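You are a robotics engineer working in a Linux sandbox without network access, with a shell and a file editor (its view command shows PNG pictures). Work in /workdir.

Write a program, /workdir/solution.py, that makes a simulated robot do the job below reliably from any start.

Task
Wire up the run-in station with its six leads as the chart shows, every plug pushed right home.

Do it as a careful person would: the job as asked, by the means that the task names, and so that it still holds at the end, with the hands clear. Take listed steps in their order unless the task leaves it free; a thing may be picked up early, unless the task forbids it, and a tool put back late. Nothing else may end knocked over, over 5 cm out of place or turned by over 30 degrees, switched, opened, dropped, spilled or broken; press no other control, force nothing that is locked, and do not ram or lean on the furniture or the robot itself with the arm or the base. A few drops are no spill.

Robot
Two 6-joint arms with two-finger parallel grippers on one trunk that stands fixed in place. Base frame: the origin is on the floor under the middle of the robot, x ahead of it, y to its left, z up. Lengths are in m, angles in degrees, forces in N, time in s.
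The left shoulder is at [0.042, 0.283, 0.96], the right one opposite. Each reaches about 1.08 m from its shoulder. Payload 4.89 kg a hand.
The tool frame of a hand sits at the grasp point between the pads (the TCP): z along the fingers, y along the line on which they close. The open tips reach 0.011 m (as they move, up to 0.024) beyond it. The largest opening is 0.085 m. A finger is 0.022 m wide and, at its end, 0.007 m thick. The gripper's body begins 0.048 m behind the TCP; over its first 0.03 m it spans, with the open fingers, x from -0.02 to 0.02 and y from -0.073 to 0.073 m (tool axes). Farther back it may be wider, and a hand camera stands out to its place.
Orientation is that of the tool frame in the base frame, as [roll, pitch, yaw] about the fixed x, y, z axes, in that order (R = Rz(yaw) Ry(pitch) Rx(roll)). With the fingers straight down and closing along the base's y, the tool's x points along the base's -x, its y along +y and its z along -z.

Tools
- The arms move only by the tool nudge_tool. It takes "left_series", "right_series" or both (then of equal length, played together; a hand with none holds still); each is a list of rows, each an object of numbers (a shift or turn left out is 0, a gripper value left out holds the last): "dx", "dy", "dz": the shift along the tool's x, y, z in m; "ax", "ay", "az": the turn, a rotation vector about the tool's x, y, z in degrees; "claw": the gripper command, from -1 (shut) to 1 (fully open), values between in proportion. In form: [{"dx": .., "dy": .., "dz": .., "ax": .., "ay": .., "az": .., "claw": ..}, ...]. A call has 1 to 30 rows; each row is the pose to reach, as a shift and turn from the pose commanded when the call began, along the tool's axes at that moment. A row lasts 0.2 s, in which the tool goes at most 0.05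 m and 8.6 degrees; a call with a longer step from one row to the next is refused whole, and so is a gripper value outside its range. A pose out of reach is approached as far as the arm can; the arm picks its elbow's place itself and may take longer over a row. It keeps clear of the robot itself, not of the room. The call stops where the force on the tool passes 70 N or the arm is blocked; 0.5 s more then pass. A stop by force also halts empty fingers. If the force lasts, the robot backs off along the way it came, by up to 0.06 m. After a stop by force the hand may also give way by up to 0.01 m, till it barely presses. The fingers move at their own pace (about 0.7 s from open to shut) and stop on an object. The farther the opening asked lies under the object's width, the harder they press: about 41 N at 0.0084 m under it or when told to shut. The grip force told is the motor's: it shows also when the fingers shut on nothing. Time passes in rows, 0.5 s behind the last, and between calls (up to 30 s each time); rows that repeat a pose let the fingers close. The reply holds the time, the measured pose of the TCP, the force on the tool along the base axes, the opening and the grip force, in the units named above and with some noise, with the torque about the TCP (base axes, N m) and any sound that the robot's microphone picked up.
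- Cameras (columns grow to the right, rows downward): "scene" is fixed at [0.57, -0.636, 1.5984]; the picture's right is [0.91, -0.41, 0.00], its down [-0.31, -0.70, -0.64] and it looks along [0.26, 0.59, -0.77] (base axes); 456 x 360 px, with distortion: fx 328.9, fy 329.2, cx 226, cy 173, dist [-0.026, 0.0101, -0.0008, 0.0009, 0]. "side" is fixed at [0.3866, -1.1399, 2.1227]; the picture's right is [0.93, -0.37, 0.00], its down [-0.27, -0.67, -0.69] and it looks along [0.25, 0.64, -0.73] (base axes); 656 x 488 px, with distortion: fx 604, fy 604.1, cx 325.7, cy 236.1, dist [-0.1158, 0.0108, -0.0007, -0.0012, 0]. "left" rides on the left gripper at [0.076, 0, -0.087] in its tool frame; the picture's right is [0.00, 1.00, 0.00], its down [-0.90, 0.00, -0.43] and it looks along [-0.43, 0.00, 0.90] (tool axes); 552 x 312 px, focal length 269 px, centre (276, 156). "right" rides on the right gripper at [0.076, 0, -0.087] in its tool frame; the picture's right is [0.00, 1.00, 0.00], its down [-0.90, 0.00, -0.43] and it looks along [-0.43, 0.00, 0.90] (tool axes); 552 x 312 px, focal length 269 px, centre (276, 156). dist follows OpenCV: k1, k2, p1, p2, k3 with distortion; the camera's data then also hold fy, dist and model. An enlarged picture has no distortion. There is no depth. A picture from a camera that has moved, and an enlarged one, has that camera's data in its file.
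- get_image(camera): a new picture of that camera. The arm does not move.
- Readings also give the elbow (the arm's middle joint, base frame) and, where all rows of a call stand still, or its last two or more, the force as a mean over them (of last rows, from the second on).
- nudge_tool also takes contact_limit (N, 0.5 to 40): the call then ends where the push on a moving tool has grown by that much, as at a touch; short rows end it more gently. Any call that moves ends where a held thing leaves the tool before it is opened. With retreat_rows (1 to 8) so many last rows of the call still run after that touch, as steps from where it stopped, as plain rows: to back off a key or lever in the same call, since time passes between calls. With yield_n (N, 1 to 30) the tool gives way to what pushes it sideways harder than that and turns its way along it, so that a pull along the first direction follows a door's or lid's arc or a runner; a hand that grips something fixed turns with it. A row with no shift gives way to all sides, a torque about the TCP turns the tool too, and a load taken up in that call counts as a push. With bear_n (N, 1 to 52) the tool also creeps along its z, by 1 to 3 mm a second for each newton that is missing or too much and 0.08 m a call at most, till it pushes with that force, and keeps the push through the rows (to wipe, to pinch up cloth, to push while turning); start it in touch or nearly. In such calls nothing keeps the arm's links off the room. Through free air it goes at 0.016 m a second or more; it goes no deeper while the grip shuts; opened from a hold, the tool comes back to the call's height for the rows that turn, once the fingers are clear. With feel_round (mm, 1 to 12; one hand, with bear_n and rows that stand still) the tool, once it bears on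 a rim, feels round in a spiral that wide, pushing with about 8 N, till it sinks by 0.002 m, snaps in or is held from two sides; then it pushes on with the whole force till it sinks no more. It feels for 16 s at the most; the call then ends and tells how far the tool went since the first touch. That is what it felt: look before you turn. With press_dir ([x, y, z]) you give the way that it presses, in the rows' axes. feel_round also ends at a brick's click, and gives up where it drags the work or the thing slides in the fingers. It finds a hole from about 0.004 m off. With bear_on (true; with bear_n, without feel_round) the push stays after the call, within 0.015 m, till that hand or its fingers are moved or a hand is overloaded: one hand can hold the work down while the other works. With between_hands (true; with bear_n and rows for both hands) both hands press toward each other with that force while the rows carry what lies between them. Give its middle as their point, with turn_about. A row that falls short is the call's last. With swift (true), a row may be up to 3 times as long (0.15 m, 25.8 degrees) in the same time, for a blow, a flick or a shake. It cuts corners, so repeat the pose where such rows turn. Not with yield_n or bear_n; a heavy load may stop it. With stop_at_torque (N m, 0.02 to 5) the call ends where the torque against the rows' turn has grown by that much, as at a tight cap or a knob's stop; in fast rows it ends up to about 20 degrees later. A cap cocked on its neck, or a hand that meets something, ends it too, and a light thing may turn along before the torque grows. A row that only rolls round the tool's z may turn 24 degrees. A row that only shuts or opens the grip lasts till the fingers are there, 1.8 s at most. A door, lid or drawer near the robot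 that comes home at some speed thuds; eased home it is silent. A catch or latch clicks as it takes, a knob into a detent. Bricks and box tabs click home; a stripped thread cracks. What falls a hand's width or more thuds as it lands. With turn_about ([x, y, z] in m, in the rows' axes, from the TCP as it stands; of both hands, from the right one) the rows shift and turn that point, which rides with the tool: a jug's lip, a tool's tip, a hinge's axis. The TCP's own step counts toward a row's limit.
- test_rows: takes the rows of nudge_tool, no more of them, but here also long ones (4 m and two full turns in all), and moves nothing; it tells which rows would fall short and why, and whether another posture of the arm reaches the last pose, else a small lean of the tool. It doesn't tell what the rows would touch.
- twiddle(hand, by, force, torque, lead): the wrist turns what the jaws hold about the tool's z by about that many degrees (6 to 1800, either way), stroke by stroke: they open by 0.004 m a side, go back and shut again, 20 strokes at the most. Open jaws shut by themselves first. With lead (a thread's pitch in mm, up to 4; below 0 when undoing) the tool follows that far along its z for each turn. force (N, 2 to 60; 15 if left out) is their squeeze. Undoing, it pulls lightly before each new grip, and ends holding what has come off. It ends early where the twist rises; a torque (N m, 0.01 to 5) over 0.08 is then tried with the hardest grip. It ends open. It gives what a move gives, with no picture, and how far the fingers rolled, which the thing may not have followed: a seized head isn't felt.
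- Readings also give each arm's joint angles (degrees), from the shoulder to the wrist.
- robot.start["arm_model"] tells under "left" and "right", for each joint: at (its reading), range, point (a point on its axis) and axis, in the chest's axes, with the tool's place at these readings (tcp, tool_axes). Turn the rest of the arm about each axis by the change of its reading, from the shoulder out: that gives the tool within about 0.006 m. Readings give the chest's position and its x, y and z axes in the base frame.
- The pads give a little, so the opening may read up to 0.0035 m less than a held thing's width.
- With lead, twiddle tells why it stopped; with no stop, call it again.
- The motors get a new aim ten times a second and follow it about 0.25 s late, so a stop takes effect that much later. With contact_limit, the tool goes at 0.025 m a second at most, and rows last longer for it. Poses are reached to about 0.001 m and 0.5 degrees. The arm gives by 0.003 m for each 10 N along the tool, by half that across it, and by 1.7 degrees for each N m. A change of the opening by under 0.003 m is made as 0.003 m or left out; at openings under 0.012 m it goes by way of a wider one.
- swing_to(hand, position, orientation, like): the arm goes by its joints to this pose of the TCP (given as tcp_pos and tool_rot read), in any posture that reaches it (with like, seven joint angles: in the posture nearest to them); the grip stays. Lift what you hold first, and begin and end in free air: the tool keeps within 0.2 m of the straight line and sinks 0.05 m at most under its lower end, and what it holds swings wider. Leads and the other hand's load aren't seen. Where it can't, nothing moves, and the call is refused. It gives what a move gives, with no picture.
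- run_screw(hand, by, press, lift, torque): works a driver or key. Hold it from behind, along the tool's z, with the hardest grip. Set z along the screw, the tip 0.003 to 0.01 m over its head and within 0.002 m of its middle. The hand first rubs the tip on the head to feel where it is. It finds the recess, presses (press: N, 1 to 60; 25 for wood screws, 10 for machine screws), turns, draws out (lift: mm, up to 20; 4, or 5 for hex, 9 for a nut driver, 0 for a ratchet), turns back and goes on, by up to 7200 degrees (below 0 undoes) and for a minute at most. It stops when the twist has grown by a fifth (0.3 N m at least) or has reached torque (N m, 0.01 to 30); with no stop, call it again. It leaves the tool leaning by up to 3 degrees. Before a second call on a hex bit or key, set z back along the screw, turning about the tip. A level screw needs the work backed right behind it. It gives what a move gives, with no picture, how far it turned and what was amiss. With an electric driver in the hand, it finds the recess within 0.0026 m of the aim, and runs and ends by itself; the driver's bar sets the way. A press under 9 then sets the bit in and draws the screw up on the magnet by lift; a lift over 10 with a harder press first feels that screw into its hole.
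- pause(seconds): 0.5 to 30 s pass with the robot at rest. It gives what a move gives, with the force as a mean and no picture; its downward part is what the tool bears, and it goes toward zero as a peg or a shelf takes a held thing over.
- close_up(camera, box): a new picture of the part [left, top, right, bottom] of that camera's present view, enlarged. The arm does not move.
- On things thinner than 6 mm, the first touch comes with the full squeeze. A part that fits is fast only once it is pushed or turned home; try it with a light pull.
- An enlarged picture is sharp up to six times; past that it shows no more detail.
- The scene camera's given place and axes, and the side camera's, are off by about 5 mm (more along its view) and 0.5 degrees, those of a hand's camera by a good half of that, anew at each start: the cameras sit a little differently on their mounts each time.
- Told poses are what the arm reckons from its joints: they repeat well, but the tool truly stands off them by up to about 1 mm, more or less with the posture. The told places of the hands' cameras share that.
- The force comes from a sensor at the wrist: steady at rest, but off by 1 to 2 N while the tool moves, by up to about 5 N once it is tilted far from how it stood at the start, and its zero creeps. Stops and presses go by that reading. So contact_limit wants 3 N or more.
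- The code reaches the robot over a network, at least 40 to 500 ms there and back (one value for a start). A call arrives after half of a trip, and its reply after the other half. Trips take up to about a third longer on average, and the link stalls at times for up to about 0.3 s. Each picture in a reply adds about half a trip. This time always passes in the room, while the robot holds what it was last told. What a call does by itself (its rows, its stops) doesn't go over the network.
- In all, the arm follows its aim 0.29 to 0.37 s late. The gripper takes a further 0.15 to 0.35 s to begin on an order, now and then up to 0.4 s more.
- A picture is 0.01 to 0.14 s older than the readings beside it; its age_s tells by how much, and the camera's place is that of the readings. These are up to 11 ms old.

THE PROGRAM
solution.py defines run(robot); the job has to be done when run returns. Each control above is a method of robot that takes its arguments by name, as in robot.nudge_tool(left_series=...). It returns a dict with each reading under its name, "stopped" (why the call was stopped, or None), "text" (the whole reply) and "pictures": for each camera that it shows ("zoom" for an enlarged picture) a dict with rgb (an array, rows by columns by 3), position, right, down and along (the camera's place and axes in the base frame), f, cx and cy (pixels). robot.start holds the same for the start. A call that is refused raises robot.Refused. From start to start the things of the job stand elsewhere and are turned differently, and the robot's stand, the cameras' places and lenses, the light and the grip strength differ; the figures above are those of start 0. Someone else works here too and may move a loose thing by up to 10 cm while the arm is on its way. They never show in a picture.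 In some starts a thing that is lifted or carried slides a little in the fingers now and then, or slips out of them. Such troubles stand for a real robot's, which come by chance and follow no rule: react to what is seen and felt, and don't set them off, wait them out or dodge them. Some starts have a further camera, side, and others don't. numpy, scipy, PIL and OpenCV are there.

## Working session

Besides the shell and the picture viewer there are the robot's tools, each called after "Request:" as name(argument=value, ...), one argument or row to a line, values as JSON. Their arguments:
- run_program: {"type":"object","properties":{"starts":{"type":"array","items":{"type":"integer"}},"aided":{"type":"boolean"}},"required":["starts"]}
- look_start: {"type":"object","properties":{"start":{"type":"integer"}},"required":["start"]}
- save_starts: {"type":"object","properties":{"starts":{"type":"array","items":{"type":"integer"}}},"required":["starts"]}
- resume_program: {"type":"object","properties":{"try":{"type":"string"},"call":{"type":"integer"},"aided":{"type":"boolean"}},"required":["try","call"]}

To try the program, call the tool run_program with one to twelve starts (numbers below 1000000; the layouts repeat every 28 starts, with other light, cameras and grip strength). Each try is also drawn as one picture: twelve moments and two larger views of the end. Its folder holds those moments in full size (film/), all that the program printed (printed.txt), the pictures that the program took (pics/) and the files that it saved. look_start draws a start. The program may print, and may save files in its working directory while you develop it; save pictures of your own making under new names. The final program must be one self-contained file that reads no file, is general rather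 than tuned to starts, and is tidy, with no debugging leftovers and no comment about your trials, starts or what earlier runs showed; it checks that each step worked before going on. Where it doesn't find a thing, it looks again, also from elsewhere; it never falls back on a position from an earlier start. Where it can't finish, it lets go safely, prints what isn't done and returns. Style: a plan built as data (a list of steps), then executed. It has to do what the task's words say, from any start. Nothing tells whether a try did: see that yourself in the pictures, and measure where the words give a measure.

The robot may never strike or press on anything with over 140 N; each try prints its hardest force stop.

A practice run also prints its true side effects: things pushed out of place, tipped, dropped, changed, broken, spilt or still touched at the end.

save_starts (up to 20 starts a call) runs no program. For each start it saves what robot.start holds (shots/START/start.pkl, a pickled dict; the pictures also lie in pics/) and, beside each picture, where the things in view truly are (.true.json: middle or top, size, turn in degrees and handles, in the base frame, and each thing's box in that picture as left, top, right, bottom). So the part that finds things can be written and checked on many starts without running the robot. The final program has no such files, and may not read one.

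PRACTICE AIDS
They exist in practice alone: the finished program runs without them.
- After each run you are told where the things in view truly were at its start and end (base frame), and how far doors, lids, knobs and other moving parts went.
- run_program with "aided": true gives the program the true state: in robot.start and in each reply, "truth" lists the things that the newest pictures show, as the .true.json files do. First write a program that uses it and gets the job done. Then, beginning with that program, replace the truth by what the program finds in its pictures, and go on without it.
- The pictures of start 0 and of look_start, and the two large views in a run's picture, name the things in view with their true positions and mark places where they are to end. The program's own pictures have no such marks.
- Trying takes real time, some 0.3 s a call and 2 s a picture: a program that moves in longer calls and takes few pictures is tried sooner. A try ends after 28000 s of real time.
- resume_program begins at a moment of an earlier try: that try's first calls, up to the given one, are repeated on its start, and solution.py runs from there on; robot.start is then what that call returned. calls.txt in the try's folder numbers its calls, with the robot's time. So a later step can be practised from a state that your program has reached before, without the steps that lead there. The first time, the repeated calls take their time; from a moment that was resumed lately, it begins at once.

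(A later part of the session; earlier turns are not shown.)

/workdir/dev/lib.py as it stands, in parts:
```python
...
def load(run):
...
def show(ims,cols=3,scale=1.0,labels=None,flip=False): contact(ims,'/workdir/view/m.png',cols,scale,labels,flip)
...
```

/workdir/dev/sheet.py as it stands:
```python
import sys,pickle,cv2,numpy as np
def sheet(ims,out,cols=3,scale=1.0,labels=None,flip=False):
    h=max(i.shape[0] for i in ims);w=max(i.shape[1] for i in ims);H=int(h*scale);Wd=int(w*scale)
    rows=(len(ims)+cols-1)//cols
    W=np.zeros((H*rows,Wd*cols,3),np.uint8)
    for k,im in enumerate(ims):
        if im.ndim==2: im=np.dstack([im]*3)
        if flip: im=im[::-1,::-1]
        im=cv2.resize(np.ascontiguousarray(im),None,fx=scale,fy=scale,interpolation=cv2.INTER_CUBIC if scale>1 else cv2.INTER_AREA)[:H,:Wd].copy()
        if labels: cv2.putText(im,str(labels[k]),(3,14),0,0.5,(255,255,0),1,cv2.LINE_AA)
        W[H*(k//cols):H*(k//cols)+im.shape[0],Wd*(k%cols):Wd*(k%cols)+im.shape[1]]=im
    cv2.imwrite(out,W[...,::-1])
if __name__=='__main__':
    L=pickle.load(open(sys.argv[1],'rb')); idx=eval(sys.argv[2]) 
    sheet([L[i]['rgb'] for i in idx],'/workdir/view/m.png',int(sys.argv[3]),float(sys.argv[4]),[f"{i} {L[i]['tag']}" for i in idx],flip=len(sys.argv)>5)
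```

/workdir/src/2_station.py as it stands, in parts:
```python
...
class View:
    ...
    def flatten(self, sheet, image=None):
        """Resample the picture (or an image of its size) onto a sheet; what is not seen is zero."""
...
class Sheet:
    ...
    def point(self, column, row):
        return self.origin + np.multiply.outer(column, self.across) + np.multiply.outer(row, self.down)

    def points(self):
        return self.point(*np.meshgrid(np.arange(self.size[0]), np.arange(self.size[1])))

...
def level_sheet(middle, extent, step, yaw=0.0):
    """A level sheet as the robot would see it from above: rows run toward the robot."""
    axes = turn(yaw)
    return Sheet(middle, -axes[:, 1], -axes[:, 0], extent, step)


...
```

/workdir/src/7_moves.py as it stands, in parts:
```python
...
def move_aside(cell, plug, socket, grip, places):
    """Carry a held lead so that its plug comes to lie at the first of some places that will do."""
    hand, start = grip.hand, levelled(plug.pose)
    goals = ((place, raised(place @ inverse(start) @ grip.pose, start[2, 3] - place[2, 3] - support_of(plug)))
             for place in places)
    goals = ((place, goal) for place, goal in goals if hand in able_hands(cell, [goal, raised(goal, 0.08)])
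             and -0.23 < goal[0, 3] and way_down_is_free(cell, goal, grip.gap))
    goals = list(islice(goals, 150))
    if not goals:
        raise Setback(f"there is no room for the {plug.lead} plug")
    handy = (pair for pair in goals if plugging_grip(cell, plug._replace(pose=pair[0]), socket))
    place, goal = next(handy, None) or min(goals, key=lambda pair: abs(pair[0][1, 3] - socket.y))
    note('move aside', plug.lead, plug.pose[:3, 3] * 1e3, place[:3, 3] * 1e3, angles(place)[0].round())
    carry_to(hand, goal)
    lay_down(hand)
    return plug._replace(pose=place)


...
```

View /workdir/view/m.png

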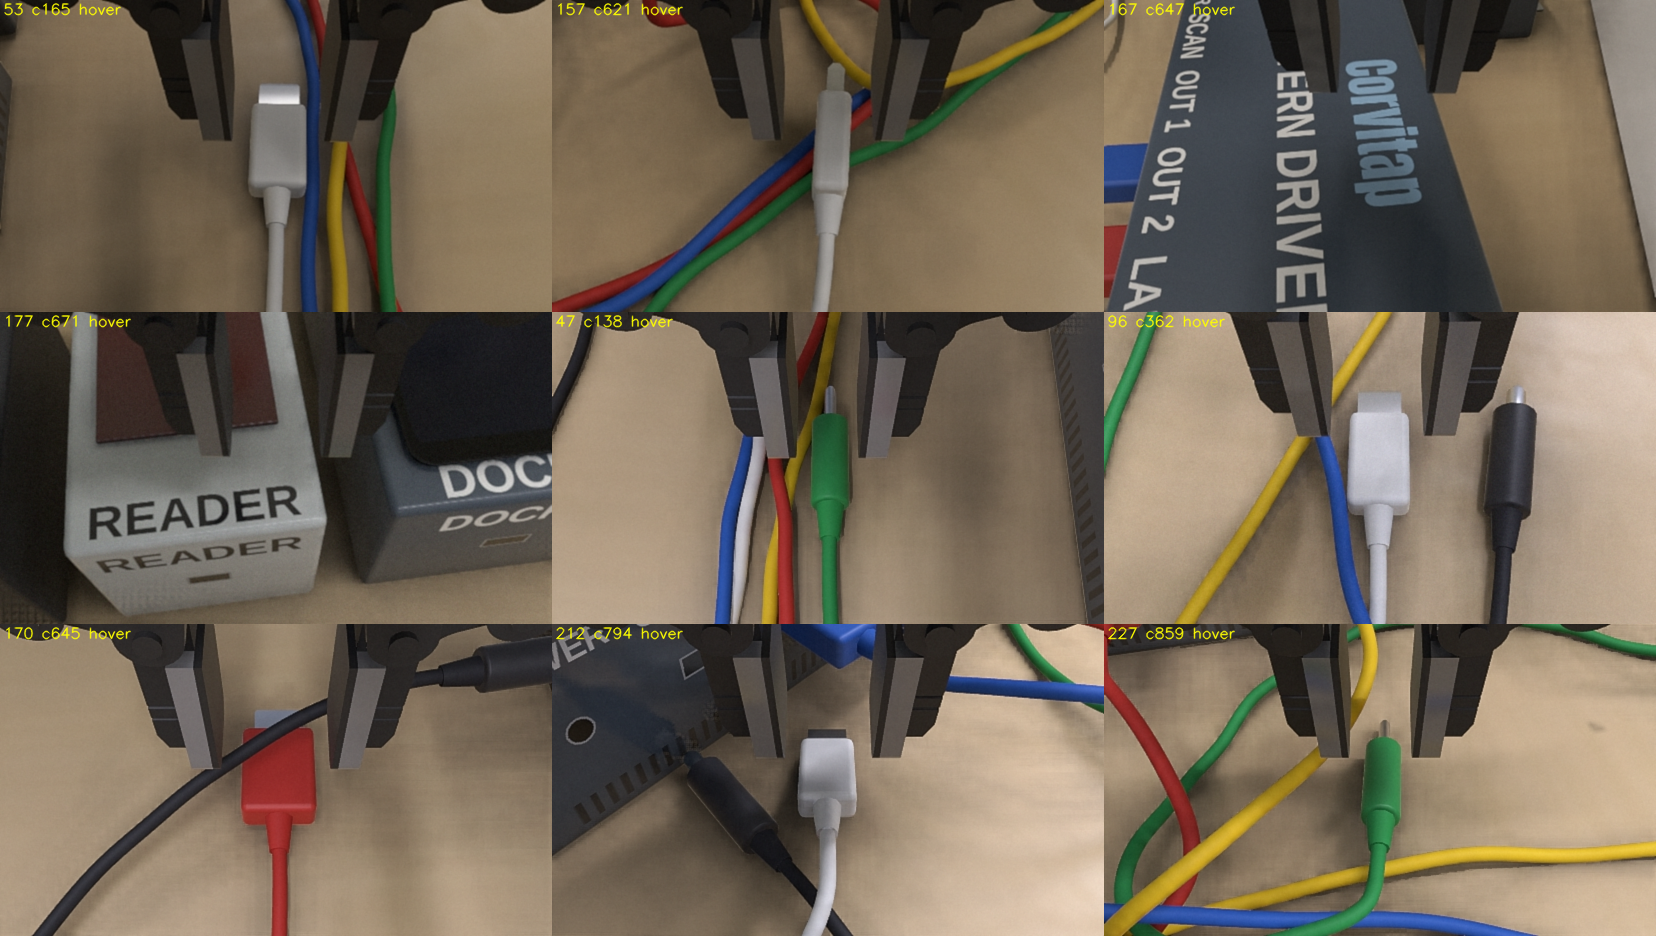

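```bash
cd /workdir && for r in 28 35 29; do grep -A1 "move aside" runs/015_start$r/notes.txt | grep -v "^--" | cut -d' ' -f3- | tr -s ' ' | awk '/^move/{if(m)print m; m=$0;next}{print m " => " $0; m=""}' | grep examined | sed 's/move aside //; s/examined [a-z]*//' | cut -c1-130; done; cd dev; cat > ov.py <<'E'
from lib import *
def mosaics(run):
    V=load(run); T=[v for v in V if 'survey' in v.tag and abs(v.point[2])<.01 and abs(abs(v.point[1])-.17)>.01 and abs(v.point[1])<.5]
    G=[];out=[]
    for v in T:
        if G and v.index==G[-1][-1].index+1 and len(G[-1])<3: G[-1].append(v)
        else: G.append([v])
    for T in G:
        s=level_sheet([-.115,0,.005],(1.14,.33),.0012); P=s.points()
        im=np.zeros(s.size[::-1]+(3,),np.uint8); best=np.full(s.size[::-1],9.)
        for v in T:
            f=v.flatten(s); dd=np.abs(P[...,1]-v.point[1]); m=(f.max(-1)>0)&(dd<best); im[m]=f[m]; best[m]=dd[m]
        out.append((im,f'{run[-2:]} c{T[0].call} t{T[0].clock:.0f}'))
    return out
if __name__=='__main__':
    A=[]
    for a in sys.argv[1:]:
        run,_,sel=a.partition(':'); M=mosaics(run); A+=[M[i] for i in eval(sel) if i<len(M)] if sel else M
    show([a[0] for a in A],2,1,[a[1] for a in A])
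E
python ov.py 015_start29:"range(6)" 015_start35:"range(4)"
```

```text
white [-141.6 -30.4 6. ] [-125. -0.4 4.5] -97.0 =>  [-126. -2.4 4.7] [-90.8 3.6 0. ] True 0.0 0.0
blue [-77.1 140.5 5.8] [-115. -19.5 5.5] 99.0 =>  [-113.3 12.5 5.9] [132.5 1.6 0. ] True 76.5 0.0
blue [-113.2 12. 5.9] [-120. -48. 5.5] 100.0 =>  [-119.5 -22.5 6. ] [139.4 1.6 0. ] True 2.25 0.0
green [-78.1 222.9 7. ] [-110. 192.9 5.2] 100.0 =>  [-102.9 203. 6.2] [108.5 0.7 -0. ] True 110.25 0.0
green [-102.2 201.7 8. ] [-140. 181.7 5.2] 100.0 =>  [-142. 186.4 6. ] [110.1 0.6 -0. ] True 0.0 0.0
white [-180.2 16.2 5.9] [-155. 46.2 4.5] -1.0 =>  [-158.2 43.9 6.2] [8.2 1.5 0. ] True 0.0 0.0
black [-152.7 -100.1 9.4] [-175. -40.1 5.8] -68.0 =>  [-168.3 -43. 6.5] [-34.7 -1.8 -0.1] True 0.0 0.0
green [-100.7 -352.8 5.6] [-155. -372.8 5.2] -100.0 =>  [-154.6 -373.4 4.6] [-101.5 0. -0. ] True 0.0 0.0
red [-146.7 403.9 5.4] [-85. 373.9 5.5] 92.0 =>  [-89. 393.3 5.9] [117. 2.6 -0. ] True 0.0 0.0
black [-199.5 -29.8 3.8] [-145. 0.2 5.8] -100.0 =>  [-142.8 -3.4 5.4] [-90.8 -0. 0. ] True 0.0 0.0
yellow [-175.9 130.6 8.9] [-185. 100.6 6. ] 100.0 =>  [-198.2 118.2 8.3] [140.4 5.1 0. ] True 0.0 0.0
blue [-66.3 162.4 5.8] [-170. 112.4 5.5] 88.0 =>  [-176.1 144.7 7.1] [114.7 3. -0. ] True 4.5 0.0
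red [ -99.7 -212.5 5.5] [-155. -182.5 5.5] -91.0 =>  [-158.6 -202.7 7.1] [-116.5 5.8 0.4] True 9.0 0.0
green [-123.9 -267.3 7.7] [-165. -267.3 5.2] -93.0 =>  [-167.3 -276.5 5.2] [-109.2 -0.1 -0. ] True 0.0 0.0
black [-120.5 -40.8 9.3] [-150. 69.2 5.8] -82.0 =>  [-151.1 61.6 7.4] [-47.4 -0.9 0. ] True 0.0 0.0
white [-59. -80.2 7.3] [-160. -50.2 4.5] -71.0 =>  [-122.3 -29.5 12. ] [-35.7 -1.6 -0.3] True 193.5 0.0
blue [-91.7 149.4 6.4] [-130. 69.4 5.5] 87.0 =>  [-122.4 93.4 7.6] [63.6 -0. 0.1] True 47.25 11.25
blue [-122.2 93.6 7.3] [-200. 63.6 5.5] 62.0 =>  [-195.2 93.1 6. ] [84.4 -1.5 -0.2] True 22.5 0.0
red [ -75.9 -153.8 4.4] [-190. -113.8 5.5] -92.0 =>  [-184.3 -138.8 5. ] [-117.6 2.9 0.3] True 29.25 0.0
red [-184.7 -139.3 4.6] [-195. -109.3 5.5] -100.0 =>  [-186.5 -129.2 4.9] [-119.1 3.6 0.3] True 15.75 0.0
yellow [-63.2 215.3 8.7] [-200. 175.3 6. ] 87.0 =>  [-203.3 188.4 7.5] [109.1 1.5 0. ] True 0.0 0.0
red [-88.5 370.4 5.2] [-90. 320.4 5.5] 86.0 =>  [-93.5 329.2 5.7] [108.4 1.9 -0.2] True 0.0 0.0
```

View /workdir/view/m.png

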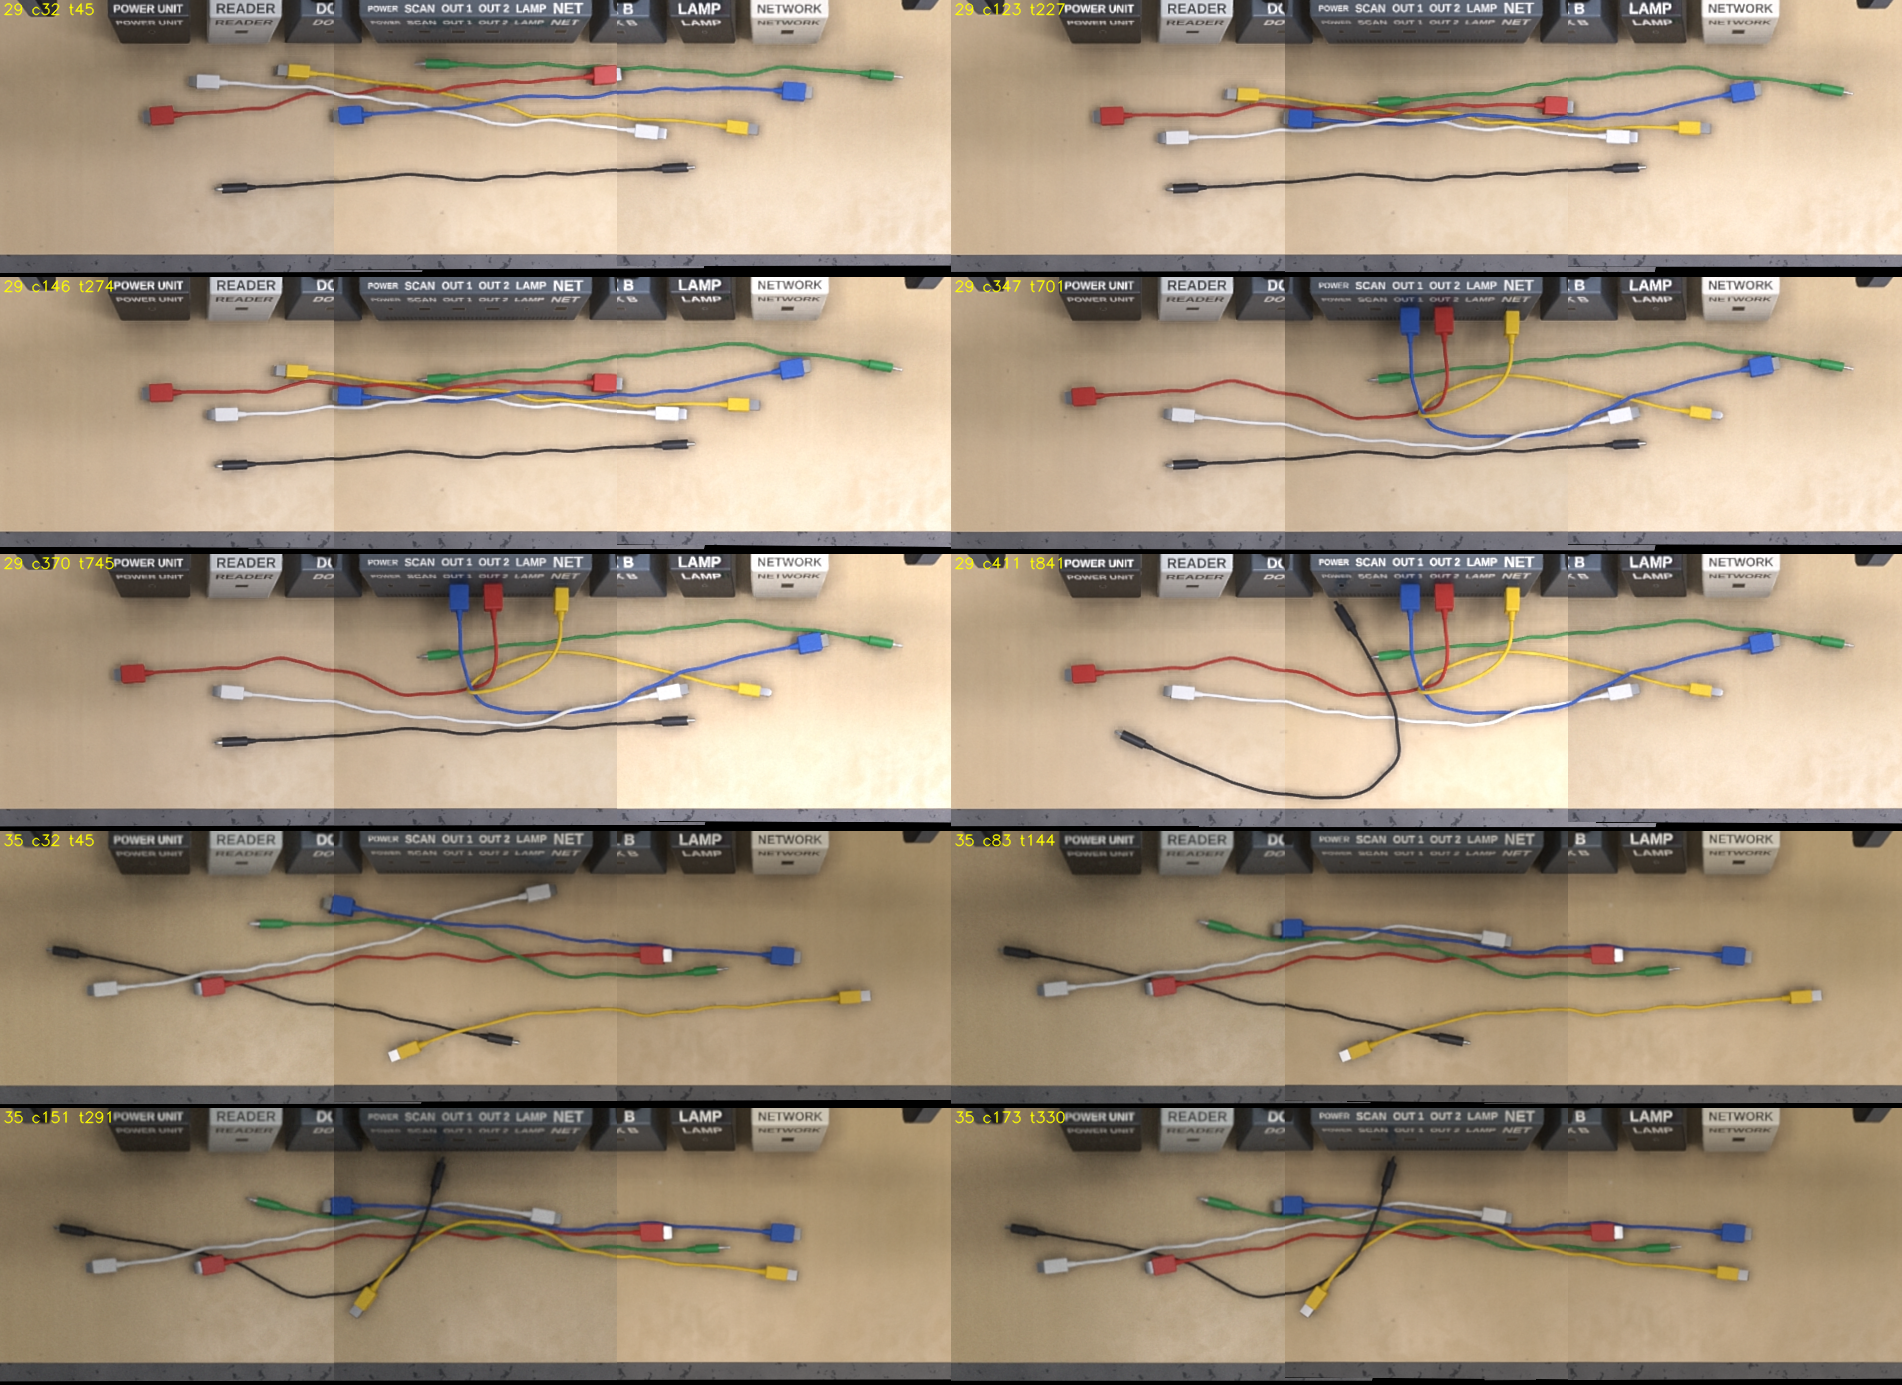

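```bash
cd /workdir && grep -n -m1 -B6 "stops so far" runs/015_start35/moves.txt | cut -c1-220; grep -h "pressed\|entered" runs/015_start{29,35}/notes.txt | grep -v "entered -[0-9][0-9]" | cut -d' ' -f1,3- | head -60 | paste - - - | cut -c1-200
```

```text
32-55 92.1 r travel<look [-32.5 -85.1 139.7] [55.2 -0.1 -0. ] F [-0.1 -0.1 -0.3] g 85.3 0.1
33-57 96.0 r travel<look [-30.9 -64.3 140.2] [-55.   -0.1  -0. ] F [-0.1 -0.4  0. ] g 85.3 0.2
34-59 98.8 r travel<look [-116.1  -73.   329.9] [-0.   8.1  0.1] F [-0.1 -0.  -0.2] g 85.3 0.1
35-61 101.6 r travel<rake [-53.8 -74.2 103.8] [-0.   0.  -0.2] F [-0.4  0.3 -0.5] g 0.0 24.6
36-62 105.8 r rake<set_free [-14.3 -73.7  44. ] [-0.  -0.1  0.2] F [-3.6 -1.8  0.5] g 0.0 24.0
37-63 106.8 r touch_down<rake [-14.2 -73.4  43.6] [-0.  -0.2  0.2] F [-0.1  0.1 -0.1] g 0.0 24.2 stopped in row 2 (right hand): the force on the tool changed by as much as was asked; the 
38:64 109.5 r rake<set_free [-53.4 -73.4  34.1] [-0.  -0.6  0.3] F [0.2 0.3 0.4] g 0.0 23.8 stops so far: 1, the hardest at 70 N stopped in row 11 (right hand): the force on the tool passed its limit at 70 N (the readin
211 entered 6.5 [0.6 0.6 0. ]	212 pressed 22 3.0 [-20.9   3.2   4.3] 0	213 pressed 32 1.9 [-0.1  0.8  1.5] 1
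279 entered 5.3 [ 1.4  0.4 -1.5]	280 pressed 22 5.1 [ 0.5  0.6 -1.5] 0	281 pressed 32 1.8 [-22.7  -2.8   0.1] 1
329 entered -0.5 [-1.2  0.3  0.2]	331 pressed 22 11.8 [-1.5  0.6  0. ] 0	332 pressed 32 11.5 [-4.1  0.3  1.8] 0
333 pressed 42 9.1 [-1.5  0.8  1.2] 0	334 pressed 52 1.7 [-29.6   5.1   3.9] 0	394 entered 2.3 [-1.   0.4 -0.2]
396 pressed 22 1.8 [-2.9 -0.3  0.6] 0	397 pressed 32 1.8 [-26.1   2.1   6.3] 0	398 pressed 42 1.8 [-5.5 -0.4  2.2] 0
399 pressed 52 1.8 [-39.8   4.5   8.4] 0	436 entered 7.4 [0.4 0.3 0.3]	437 pressed 22 5.1 [-2.5 -0.1  0.9] 0
438 pressed 32 3.3 [-26.9   2.    8.5] 0	439 pressed 42 -0.1 [-4.2  0.5  2.2] 0	439 pressed 52 -0.1 [-4.2  0.5  2.2] 0
505 entered 3.9 [-0.9  0.3  0.1]	506 pressed 22 12.8 [-2.9  0.5  1.8] 0	507 pressed 32 12.1 [-2.  -0.   2.4] 0
508 pressed 42 1.3 [-30.4  -1.2  17.9] 0	509 pressed 52 0.3 [-44.7  -1.   18.9] 0	577 entered 1.2 [-0.7  0.2  0.4]
578 pressed 22 -2.9 [-0.3 -0.2 -0.8] 0	578 pressed 32 -2.9 [-0.3 -0.2 -0.8] 0	578 pressed 42 -2.9 [-0.3 -0.2 -0.8] 0
578 pressed 52 -2.9 [-0.3 -0.2 -0.8] 0	613 entered 2.4 [-1.6  0.1  0.1]	615 pressed 22 6.8 [-4.6 -1.4  2.3] 0
616 pressed 32 5.7 [-2.9 -0.7  2.3] 0	617 pressed 42 1.5 [-30.1  -0.7   7.8] 0	618 pressed 52 -0.8 [-39.6   0.3   8. ] 0
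674 entered 6.1 [ 0.5  0.5 -1.5]	675 pressed 22 2.4 [-20.2  -1.5   2.9] 1	676 pressed 32 1.2 [-2.2 -0.4  1.4] 1
701 entered 0.8 [-0.5 -0.1  0.3]	703 pressed 22 15.3 [-4.2 -0.7 -0.5] 0	704 pressed 32 12.4 [ 0.  -0.6 -0.1] 0
705 pressed 42 7.4 [-36.   -2.2   1.7] 0	706 pressed 52 8.4 [-4.3  0.7 -0.9] 0	742 entered 5.9 [-0.5 -0.   0.4]
743 pressed 22 6.2 [-3.7 -0.1  1.6] 0	744 pressed 32 4.1 [-26.6   0.1   8.3] 0	745 pressed 42 2.2 [-10.1   1.6   2.8] 0
746 pressed 52 2.1 [-43.   11.7   6.9] 0	842 entered 7.0 [-0.8 -0.5 -0.3]	843 pressed 22 1.7 [-18.9   0.6   4.3] 1
844 pressed 32 1.5 [-30.5   2.6   6.1] 1	127 entered 2.2 [-0.1 -0.1 -0.4]	135 entered 2.5 [-0.3 -0.   0.2]
136 pressed 22 10.1 [-1.4 -0.3  1.2] 0	137 pressed 32 6.1 [-2.2 -0.3  0.4] 0	138 pressed 42 5.8 [-6.5  1.5  2.4] 0
139 pressed 52 5.7 [-6.6  1.9  4.2] 0	217 entered 5.8 [-0.6 -0.4  0. ]	218 pressed 22 9.6 [ 0.9 -0.2 -1.7] 0
```

```bash
cd /workdir && ls -la . src dev && cat build.sh && wc -l src/*.py && cat src/1_model.py
```

```text
.:
total 112
drwxr-xr-x  9 agent agent  4096 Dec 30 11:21 .
drwxr-xr-x 22 root  root   4096 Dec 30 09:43 ..
-rwxr-xr-x  1 agent agent   127 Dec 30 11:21 build.sh
drwxr-xr-x  2 agent agent  4096 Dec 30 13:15 dev
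-rw-r--r--  1 agent agent   679 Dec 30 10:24 mont.py
drwxr-xr-x  2 agent agent  4096 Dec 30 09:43 pics
drwxr-xr-x 32 agent agent  4096 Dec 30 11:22 runs
drwxr-xr-x 30 agent agent  4096 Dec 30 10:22 shots
-rw-r--r--  1 agent agent 68579 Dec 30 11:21 solution.py
drwxr-xr-x  2 agent agent  4096 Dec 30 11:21 src
drwxr-xr-x  3 agent agent  4096 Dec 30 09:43 start0
drwxr-xr-x  2 agent agent  4096 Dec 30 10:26 view

dev:
total 1316
drwxr-xr-x 2 agent agent   4096 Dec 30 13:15 .
drwxr-xr-x 9 agent agent   4096 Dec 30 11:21 ..
-rw-r--r-- 1 agent agent    943 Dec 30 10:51 ba.pkl
-rw-r--r-- 1 agent agent   2302 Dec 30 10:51 ba.py
-rw-r--r-- 1 agent agent   1628 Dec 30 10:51 ba2.py
-rw-r--r-- 1 agent agent   2362 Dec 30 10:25 base.py
-rw-r--r-- 1 agent agent 970959 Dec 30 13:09 cal.pkl
-rw-r--r-- 1 agent agent   1808 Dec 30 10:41 coarse.pkl
-rw-r--r-- 1 agent agent    857 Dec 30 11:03 collect.py
-rw-r--r-- 1 agent agent    993 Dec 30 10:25 e1.py
-rw-r--r-- 1 agent agent   1050 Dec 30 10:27 e2.py
-rw-r--r-- 1 agent agent   1054 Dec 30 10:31 e3.py
-rw-r--r-- 1 agent agent   1329 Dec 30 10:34 e4.py
-rw-r--r-- 1 agent agent   1389 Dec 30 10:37 e5.py
-rw-r--r-- 1 agent agent   1710 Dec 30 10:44 e6.py
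-rw-r--r-- 1 agent agent    893 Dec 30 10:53 e7.py
-rw-r--r-- 1 agent agent   1500 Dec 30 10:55 e8.py
-rw-r--r-- 1 agent agent   1181 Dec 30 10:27 geo.py
-rw-r--r-- 1 agent agent    710 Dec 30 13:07 held.py
-rw-r--r-- 1 agent agent   1956 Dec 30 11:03 hook.py
-rw-r--r-- 1 agent agent   1690 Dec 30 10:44 keys.pkl
-rw-r--r-- 1 agent agent   2175 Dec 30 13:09 lib.py
-rw-r--r-- 1 agent agent 233715 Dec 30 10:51 obs.pkl
-rw-r--r-- 1 agent agent    514 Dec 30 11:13 ortho.py
-rw-r--r-- 1 agent agent    909 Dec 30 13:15 ov.py
-rw-r--r-- 1 agent agent    867 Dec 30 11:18 reach.py
-rw-r--r-- 1 agent agent    977 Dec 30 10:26 sheet.py
-rw-r--r-- 1 agent agent   1744 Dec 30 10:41 t.py
-rw-r--r-- 1 agent agent   2165 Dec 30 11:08 t2.py
-rw-r--r-- 1 agent agent   1296 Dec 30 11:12 t3.py
-rw-r--r-- 1 agent agent   1286 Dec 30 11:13 t4.py
-rw-r--r-- 1 agent agent    451 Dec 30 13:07 t5.py
-rw-r--r-- 1 agent agent    673 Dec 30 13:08 t6.py
-rw-r--r-- 1 agent agent   1274 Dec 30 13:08 t7.py
-rw-r--r-- 1 agent agent    888 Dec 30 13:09 t8.py

src:
total 88
drwxr-xr-x 2 agent agent  4096 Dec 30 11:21 .
drwxr-xr-x 9 agent agent  4096 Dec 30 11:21 ..
-rw-r--r-- 1 agent agent  9814 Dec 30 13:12 1_model.py
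-rw-r--r-- 1 agent agent  8910 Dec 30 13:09 2_station.py
-rw-r--r-- 1 agent agent 10323 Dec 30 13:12 3_plugs.py
-rw-r--r-- 1 agent agent  7365 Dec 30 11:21 4_hands.py
-rw-r--r-- 1 agent agent  2748 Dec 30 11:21 5_setup.py
-rw-r--r-- 1 agent agent  7763 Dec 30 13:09 6_leads.py
-rw-r--r-- 1 agent agent 15763 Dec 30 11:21 7_moves.py
-rw-r--r-- 1 agent agent  4643 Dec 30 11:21 8_plan.py
#!/bin/sh
cd /workdir && cat src/*.py dev/hook.py "$@" > solution.py && python -m py_compile solution.py && rm -rf __pycache__
  253 src/1_model.py
  189 src/2_station.py
  206 src/3_plugs.py
  167 src/4_hands.py
   59 src/5_setup.py
  140 src/6_leads.py
  327 src/7_moves.py
   99 src/8_plan.py
 1440 total
"""Wire up the run-in station: six leads, twelve plugs, each pushed right home.

All work is planned in the station's frame: the origin lies on the table under
the middle of the driver's front, x points into the units, y to the left, z up.
A plug's frame lies in the middle of its body, with x toward its tip.
Lengths are in m, angles in degrees, forces in N.
"""
from collections import Counter, namedtuple
from functools import lru_cache
from itertools import islice, product

import cv2
import numpy as np
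from scipy.optimize import least_squares
from scipy.spatial.transform import Rotation

MM = 0.001

# ---------------------------------------------------------------- the station

Unit = namedtuple("Unit", "y width depth colour")
Shape = namedtuple("Shape", "length width height tip tip_width tip_height round")
Socket = namedtuple("Socket", "name lead y pale")

UNITS = {
    "POWER UNIT": Unit(0.385, 0.086, 0.130, (50, 50, 52)),
    "READER": Unit(0.285, 0.074, 0.100, (190, 192, 195)),
    "DOCK A": Unit(0.183, 0.090, 0.180, (80, 90, 105)),
    "DRIVER": Unit(0.0, 0.236, 0.090, (85, 95, 110)),
    "DOCK B": Unit(-0.183, 0.090, 0.180, (80, 90, 105)),
    "LAMP": Unit(-0.280, 0.064, 0.070, (45, 45, 48)),
    "NETWORK": Unit(-0.372, 0.080, 0.070, (215, 210, 195)),
}
# The wiring chart, in the order of the driver's sockets: socket, lead, unit.
CHART = [
    ("POWER", "black", "POWER UNIT"),
    ("SCAN", "white", "READER"),
    ("OUT 1", "blue", "DOCK B"),
    ("OUT 2", "red", "DOCK A"),
    ("LAMP", "green", "LAMP"),
    ("NET", "yellow", "NETWORK"),
]
SHAPES = {
    "black": Shape(0.030, 0.0115, 0.0115, 0.009, 0.0055, 0.0055, True),
    "white": Shape(0.027, 0.016, 0.009, 0.009, 0.012, 0.0045, False),
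    "blue": Shape(0.027, 0.021, 0.011, 0.009, 0.014, 0.0045, False),
    "red": Shape(0.027, 0.021, 0.011, 0.009, 0.014, 0.0045, False),
    "green": Shape(0.028, 0.0105, 0.0105, 0.014, 0.0035, 0.0035, True),
    "yellow": Shape(0.025, 0.0145, 0.012, 0.013, 0.0117, 0.008, False),
}
TABLE_HEIGHT = 0.74
UNIT_HEIGHT = 0.066
SOCKET_HEIGHT = 0.034
SOCKET_PITCH = 0.038
RELIEF = 0.010          # the cone between a plug's body and its cable
CABLE = 0.004
SPAN = 0.43             # how far apart a lead's plugs may be while it stays slack
TABLE_EDGE = -0.255

DRIVER_SOCKETS = [Socket("DRIVER " + name, lead, (2.5 - i) * SOCKET_PITCH, False)
                  for i, (name, lead, _) in enumerate(CHART)]
UNIT_SOCKETS = [Socket(unit, lead, UNITS[unit].y, min(UNITS[unit].colour) > 128)
                for _, lead, unit in CHART]
SOCKETS = DRIVER_SOCKETS + UNIT_SOCKETS


class Setback(Exception):
    """A step did not work out; the robot looks again and plans anew."""


# ------------------------------------------------------------------- geometry

def frame(position=(0, 0, 0), rotation=None):
    pose = np.eye(4)
    pose[:3, 3] = position
    if rotation is not None:
        pose[:3, :3] = rotation
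    return pose


def turn(yaw=0.0, pitch=0.0, roll=0.0):
    return Rotation.from_euler("xyz", [roll, pitch, yaw], degrees=True).as_matrix()


def angles(pose):
    """Yaw, pitch and roll of a pose."""
    return Rotation.from_matrix(pose[:3, :3]).as_euler("xyz", degrees=True)[::-1]


def inverse(pose):
    return frame(-pose[:3, :3].T @ pose[:3, 3], pose[:3, :3].T)


def transform(pose, points):
    return np.asarray(points, float) @ pose[:3, :3].T + pose[:3, 3]


def shifted(pose, shift):
    return frame(shift) @ pose


def apart(one, other):
    return np.linalg.norm(one[:3, 3] - other[:3, 3])


def levelled(pose):
    return frame(pose[:3, 3], turn(angles(pose)[0]))


def twist(vector):
    """The pose for a shift and a rotation vector in degrees."""
    return frame(vector[:3], Rotation.from_rotvec(vector[3:], degrees=True).as_matrix())


def between(start, goal):
    """Shift and rotation vector that lead from start to goal, in start's axes."""
    step = inverse(start) @ goal
    return np.r_[step[:3, 3], Rotation.from_matrix(step[:3, :3]).as_rotvec(degrees=True)]


def course(start, goal, stride, swing):
    """Evenly spaced poses after start, up to goal."""
    step = between(start, goal)
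    count = max(1, int(np.ceil(max(np.linalg.norm(step[:3]) / stride, np.linalg.norm(step[3:]) / swing))))
    return [start @ twist(step * (i + 1) / count) for i in range(count)]


def fingers_down(yaw=0.0, tilt=0.0, lean=0.0):
    """A tool facing along yaw, tilted back toward its camera and leaning to the right."""
    return turn(yaw) @ turn(roll=lean) @ turn(pitch=180 - tilt)


def ramp(value, low, high):
    return np.clip((value - low) / (high - low), 0, 1)


def mouth(socket):
    return np.array([0, socket.y, SOCKET_HEIGHT])


def seated(socket):
    """The pose of a plug that is home in this socket."""
    return frame(mouth(socket) - [SHAPES[socket.lead].length / 2, 0, 0])


def prism(front, back, width, height, is_round, taper=1.0):
    """Corner points of a box, cylinder or cone along x."""
    if is_round:
        around = np.linspace(0, 2 * np.pi, 20, endpoint=False)
        ring = np.c_[np.cos(around), np.sin(around)]
    else:
        ring = np.array(list(product((-1, 1), repeat=2)))
    ring = ring * [width / 2, height / 2]
    return np.vstack([np.c_[np.full(len(ring), x), ring * scale] for x, scale in ((front, 1), (back, taper))])


@lru_cache(None)
def plug_parts(lead):
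    """Body, relief and tip of a plug, as convex point sets in its frame."""
    shape = SHAPES[lead]
    half = shape.length / 2
    return (prism(half, -half, shape.width, shape.height, shape.round),
            prism(-half, -half - RELIEF, 0.0075, 0.0075, True, 0.7),
            prism(half + shape.tip, half, shape.tip_width, shape.tip_height, shape.round))


# -------------------------------------------------------------- the hand's body

CAMERA = frame([0.076, 0, -0.087], turn(pitch=-25.55) @ turn(yaw=90))
FOCAL = 269.0
PICTURE = np.array([552, 312])
FULL_GAP = 0.085
PAD_WIDTH = 0.022
PAD_THICKNESS = 0.0065


def fingertip(gap):
    """How far the fingertips stand out beyond the TCP at an opening."""
    return np.sqrt(0.055 ** 2 - (gap / 2 - 0.0075) ** 2) - 0.031


@lru_cache(64)
def hand_surface(gap):
    """Points on the outside of the gripper and its camera, in the tool frame."""
    tip, half = fingertip(gap) / MM, gap / 2 / MM
    elbow_z, elbow_y = -62 - half * 2 / 3, 61 + half * 0.4
    knuckle = half + 28
    link = np.interp(-40, [elbow_z, tip - 46], [elbow_y, knuckle])
    # Tapered blocks in mm: z from and to, x from and to, half width at either z.
    blocks = [(tip, tip - 38, -11, 11, half + 6.5, half + 6.5),
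              (tip - 6.5, tip - 39, -7.5, 7.5, half + 12.5, half + 12.5),
              (tip - 37, tip - 46, -13.5, 13.5, half + 13, knuckle),
              (tip - 46, -40, -13.5, 13.5, knuckle, link),
              (-40, elbow_z, -17.5, 17.5, link, elbow_y),
              (elbow_z, -100, -20, 20, elbow_y, 50),
              (-100, -200, -38, 38, 20, 20),
              (-100, -200, -25, 25, 38, 38),
              (-83, -120, -57, -33, 15, 15),
              (-83, -120, 30, 92, 25, 25)]
    points = []
    for z0, z1, x0, x1, y0, y1 in blocks:
        grid = np.stack(np.meshgrid(*(np.linspace(0, 1, int(size / 7) + 2)
                                      for size in (x1 - x0, 2 * max(y0, y1), z0 - z1))), -1).reshape(-1, 3)
        a, b, c = grid[(np.abs(grid - 0.5) > 0.499).any(1)].T
        points.append(np.c_[x0 + a * (x1 - x0), (2 * b - 1) * (y0 + c * (y1 - y0)), z0 + c * (z1 - z0)])
    return np.vstack(points) * MM


def obstacles(plugged):
    """Boxes (low corner, high corner) for the units, the chart behind them and the plugs that are in."""
    boxes = [((0, u.y - u.width / 2, 0), (u.depth, u.y + u.width / 2, UNIT_HEIGHT)) for u in UNITS.values()]
    boxes += [((0.012, y - 0.043, 0), (0.18, y + 0.043, 0.080)) for y in (UNITS["DOCK A"].y, UNITS["DOCK B"].y)]
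    boxes.append(((0.017, UNITS["LAMP"].y - 0.019, 0), (0.058, UNITS["LAMP"].y + 0.019, 0.160)))
    boxes.append(((0.15, -0.7, 0), (0.6, 0.7, 0.30)))
    for socket in plugged:
        shape = SHAPES[socket.lead]
        size = np.array([shape.length, shape.width / 2, shape.height / 2])
        boxes.append((mouth(socket) - size, mouth(socket) + size * [0, 1, 1]))
        boxes.append((mouth(socket) - [shape.length + 0.02, 0.003, 0.005], mouth(socket) + [0, 0.003, 0.003]))
    return np.array(boxes, float)


def clearance(pose, gap, boxes, most=0.03):
    """The least distance between the hand and the boxes (below zero where they overlap)."""
    points = transform(pose, hand_surface(round(float(gap), 3)))
    least = most
    near = ((boxes[:, 0] < points.max(0) + most) & (boxes[:, 1] > points.min(0) - most)).all(1)
    for low, high in boxes[near]:
        out = np.maximum(low - points, points - high)
        least = min(least, (np.linalg.norm(np.maximum(out, 0), axis=1) + np.minimum(out.max(1), 0)).min())
    return least


def lowest(pose, gap):
    """The height of the hand's lowest point."""
    return (hand_surface(round(float(gap), 3)) @ pose[2, :3]).min() + pose[2, 3]


def spare_reach(side, pose):
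    """How much farther an arm could stretch with its tool at this pose of the base frame."""
    sign = 1 if side == "left" else -1
    axis = pose[:3, 2]
    wrist = pose[:3, 3] - 0.2421 * axis - [0.06, 0.42 * sign, 0.96]
    radius = np.hypot(*wrist[:2])
    if radius < 0.25:
        return -1.0
    bearing = np.arctan2(wrist[1], wrist[0]) + sign * np.arcsin(0.1333 / radius)
    normal = np.array([-np.sin(bearing), np.cos(bearing), 0])
    link = np.cross(normal, axis)
    link /= -np.linalg.norm(link)
    if abs(np.degrees(np.arctan2(link @ pose[:3, 1], -link @ pose[:3, 0]))) > 168:
        return -1.0
    return 0.817 - np.linalg.norm(wrist + sign * 0.1333 * normal - 0.0997 * link)
```

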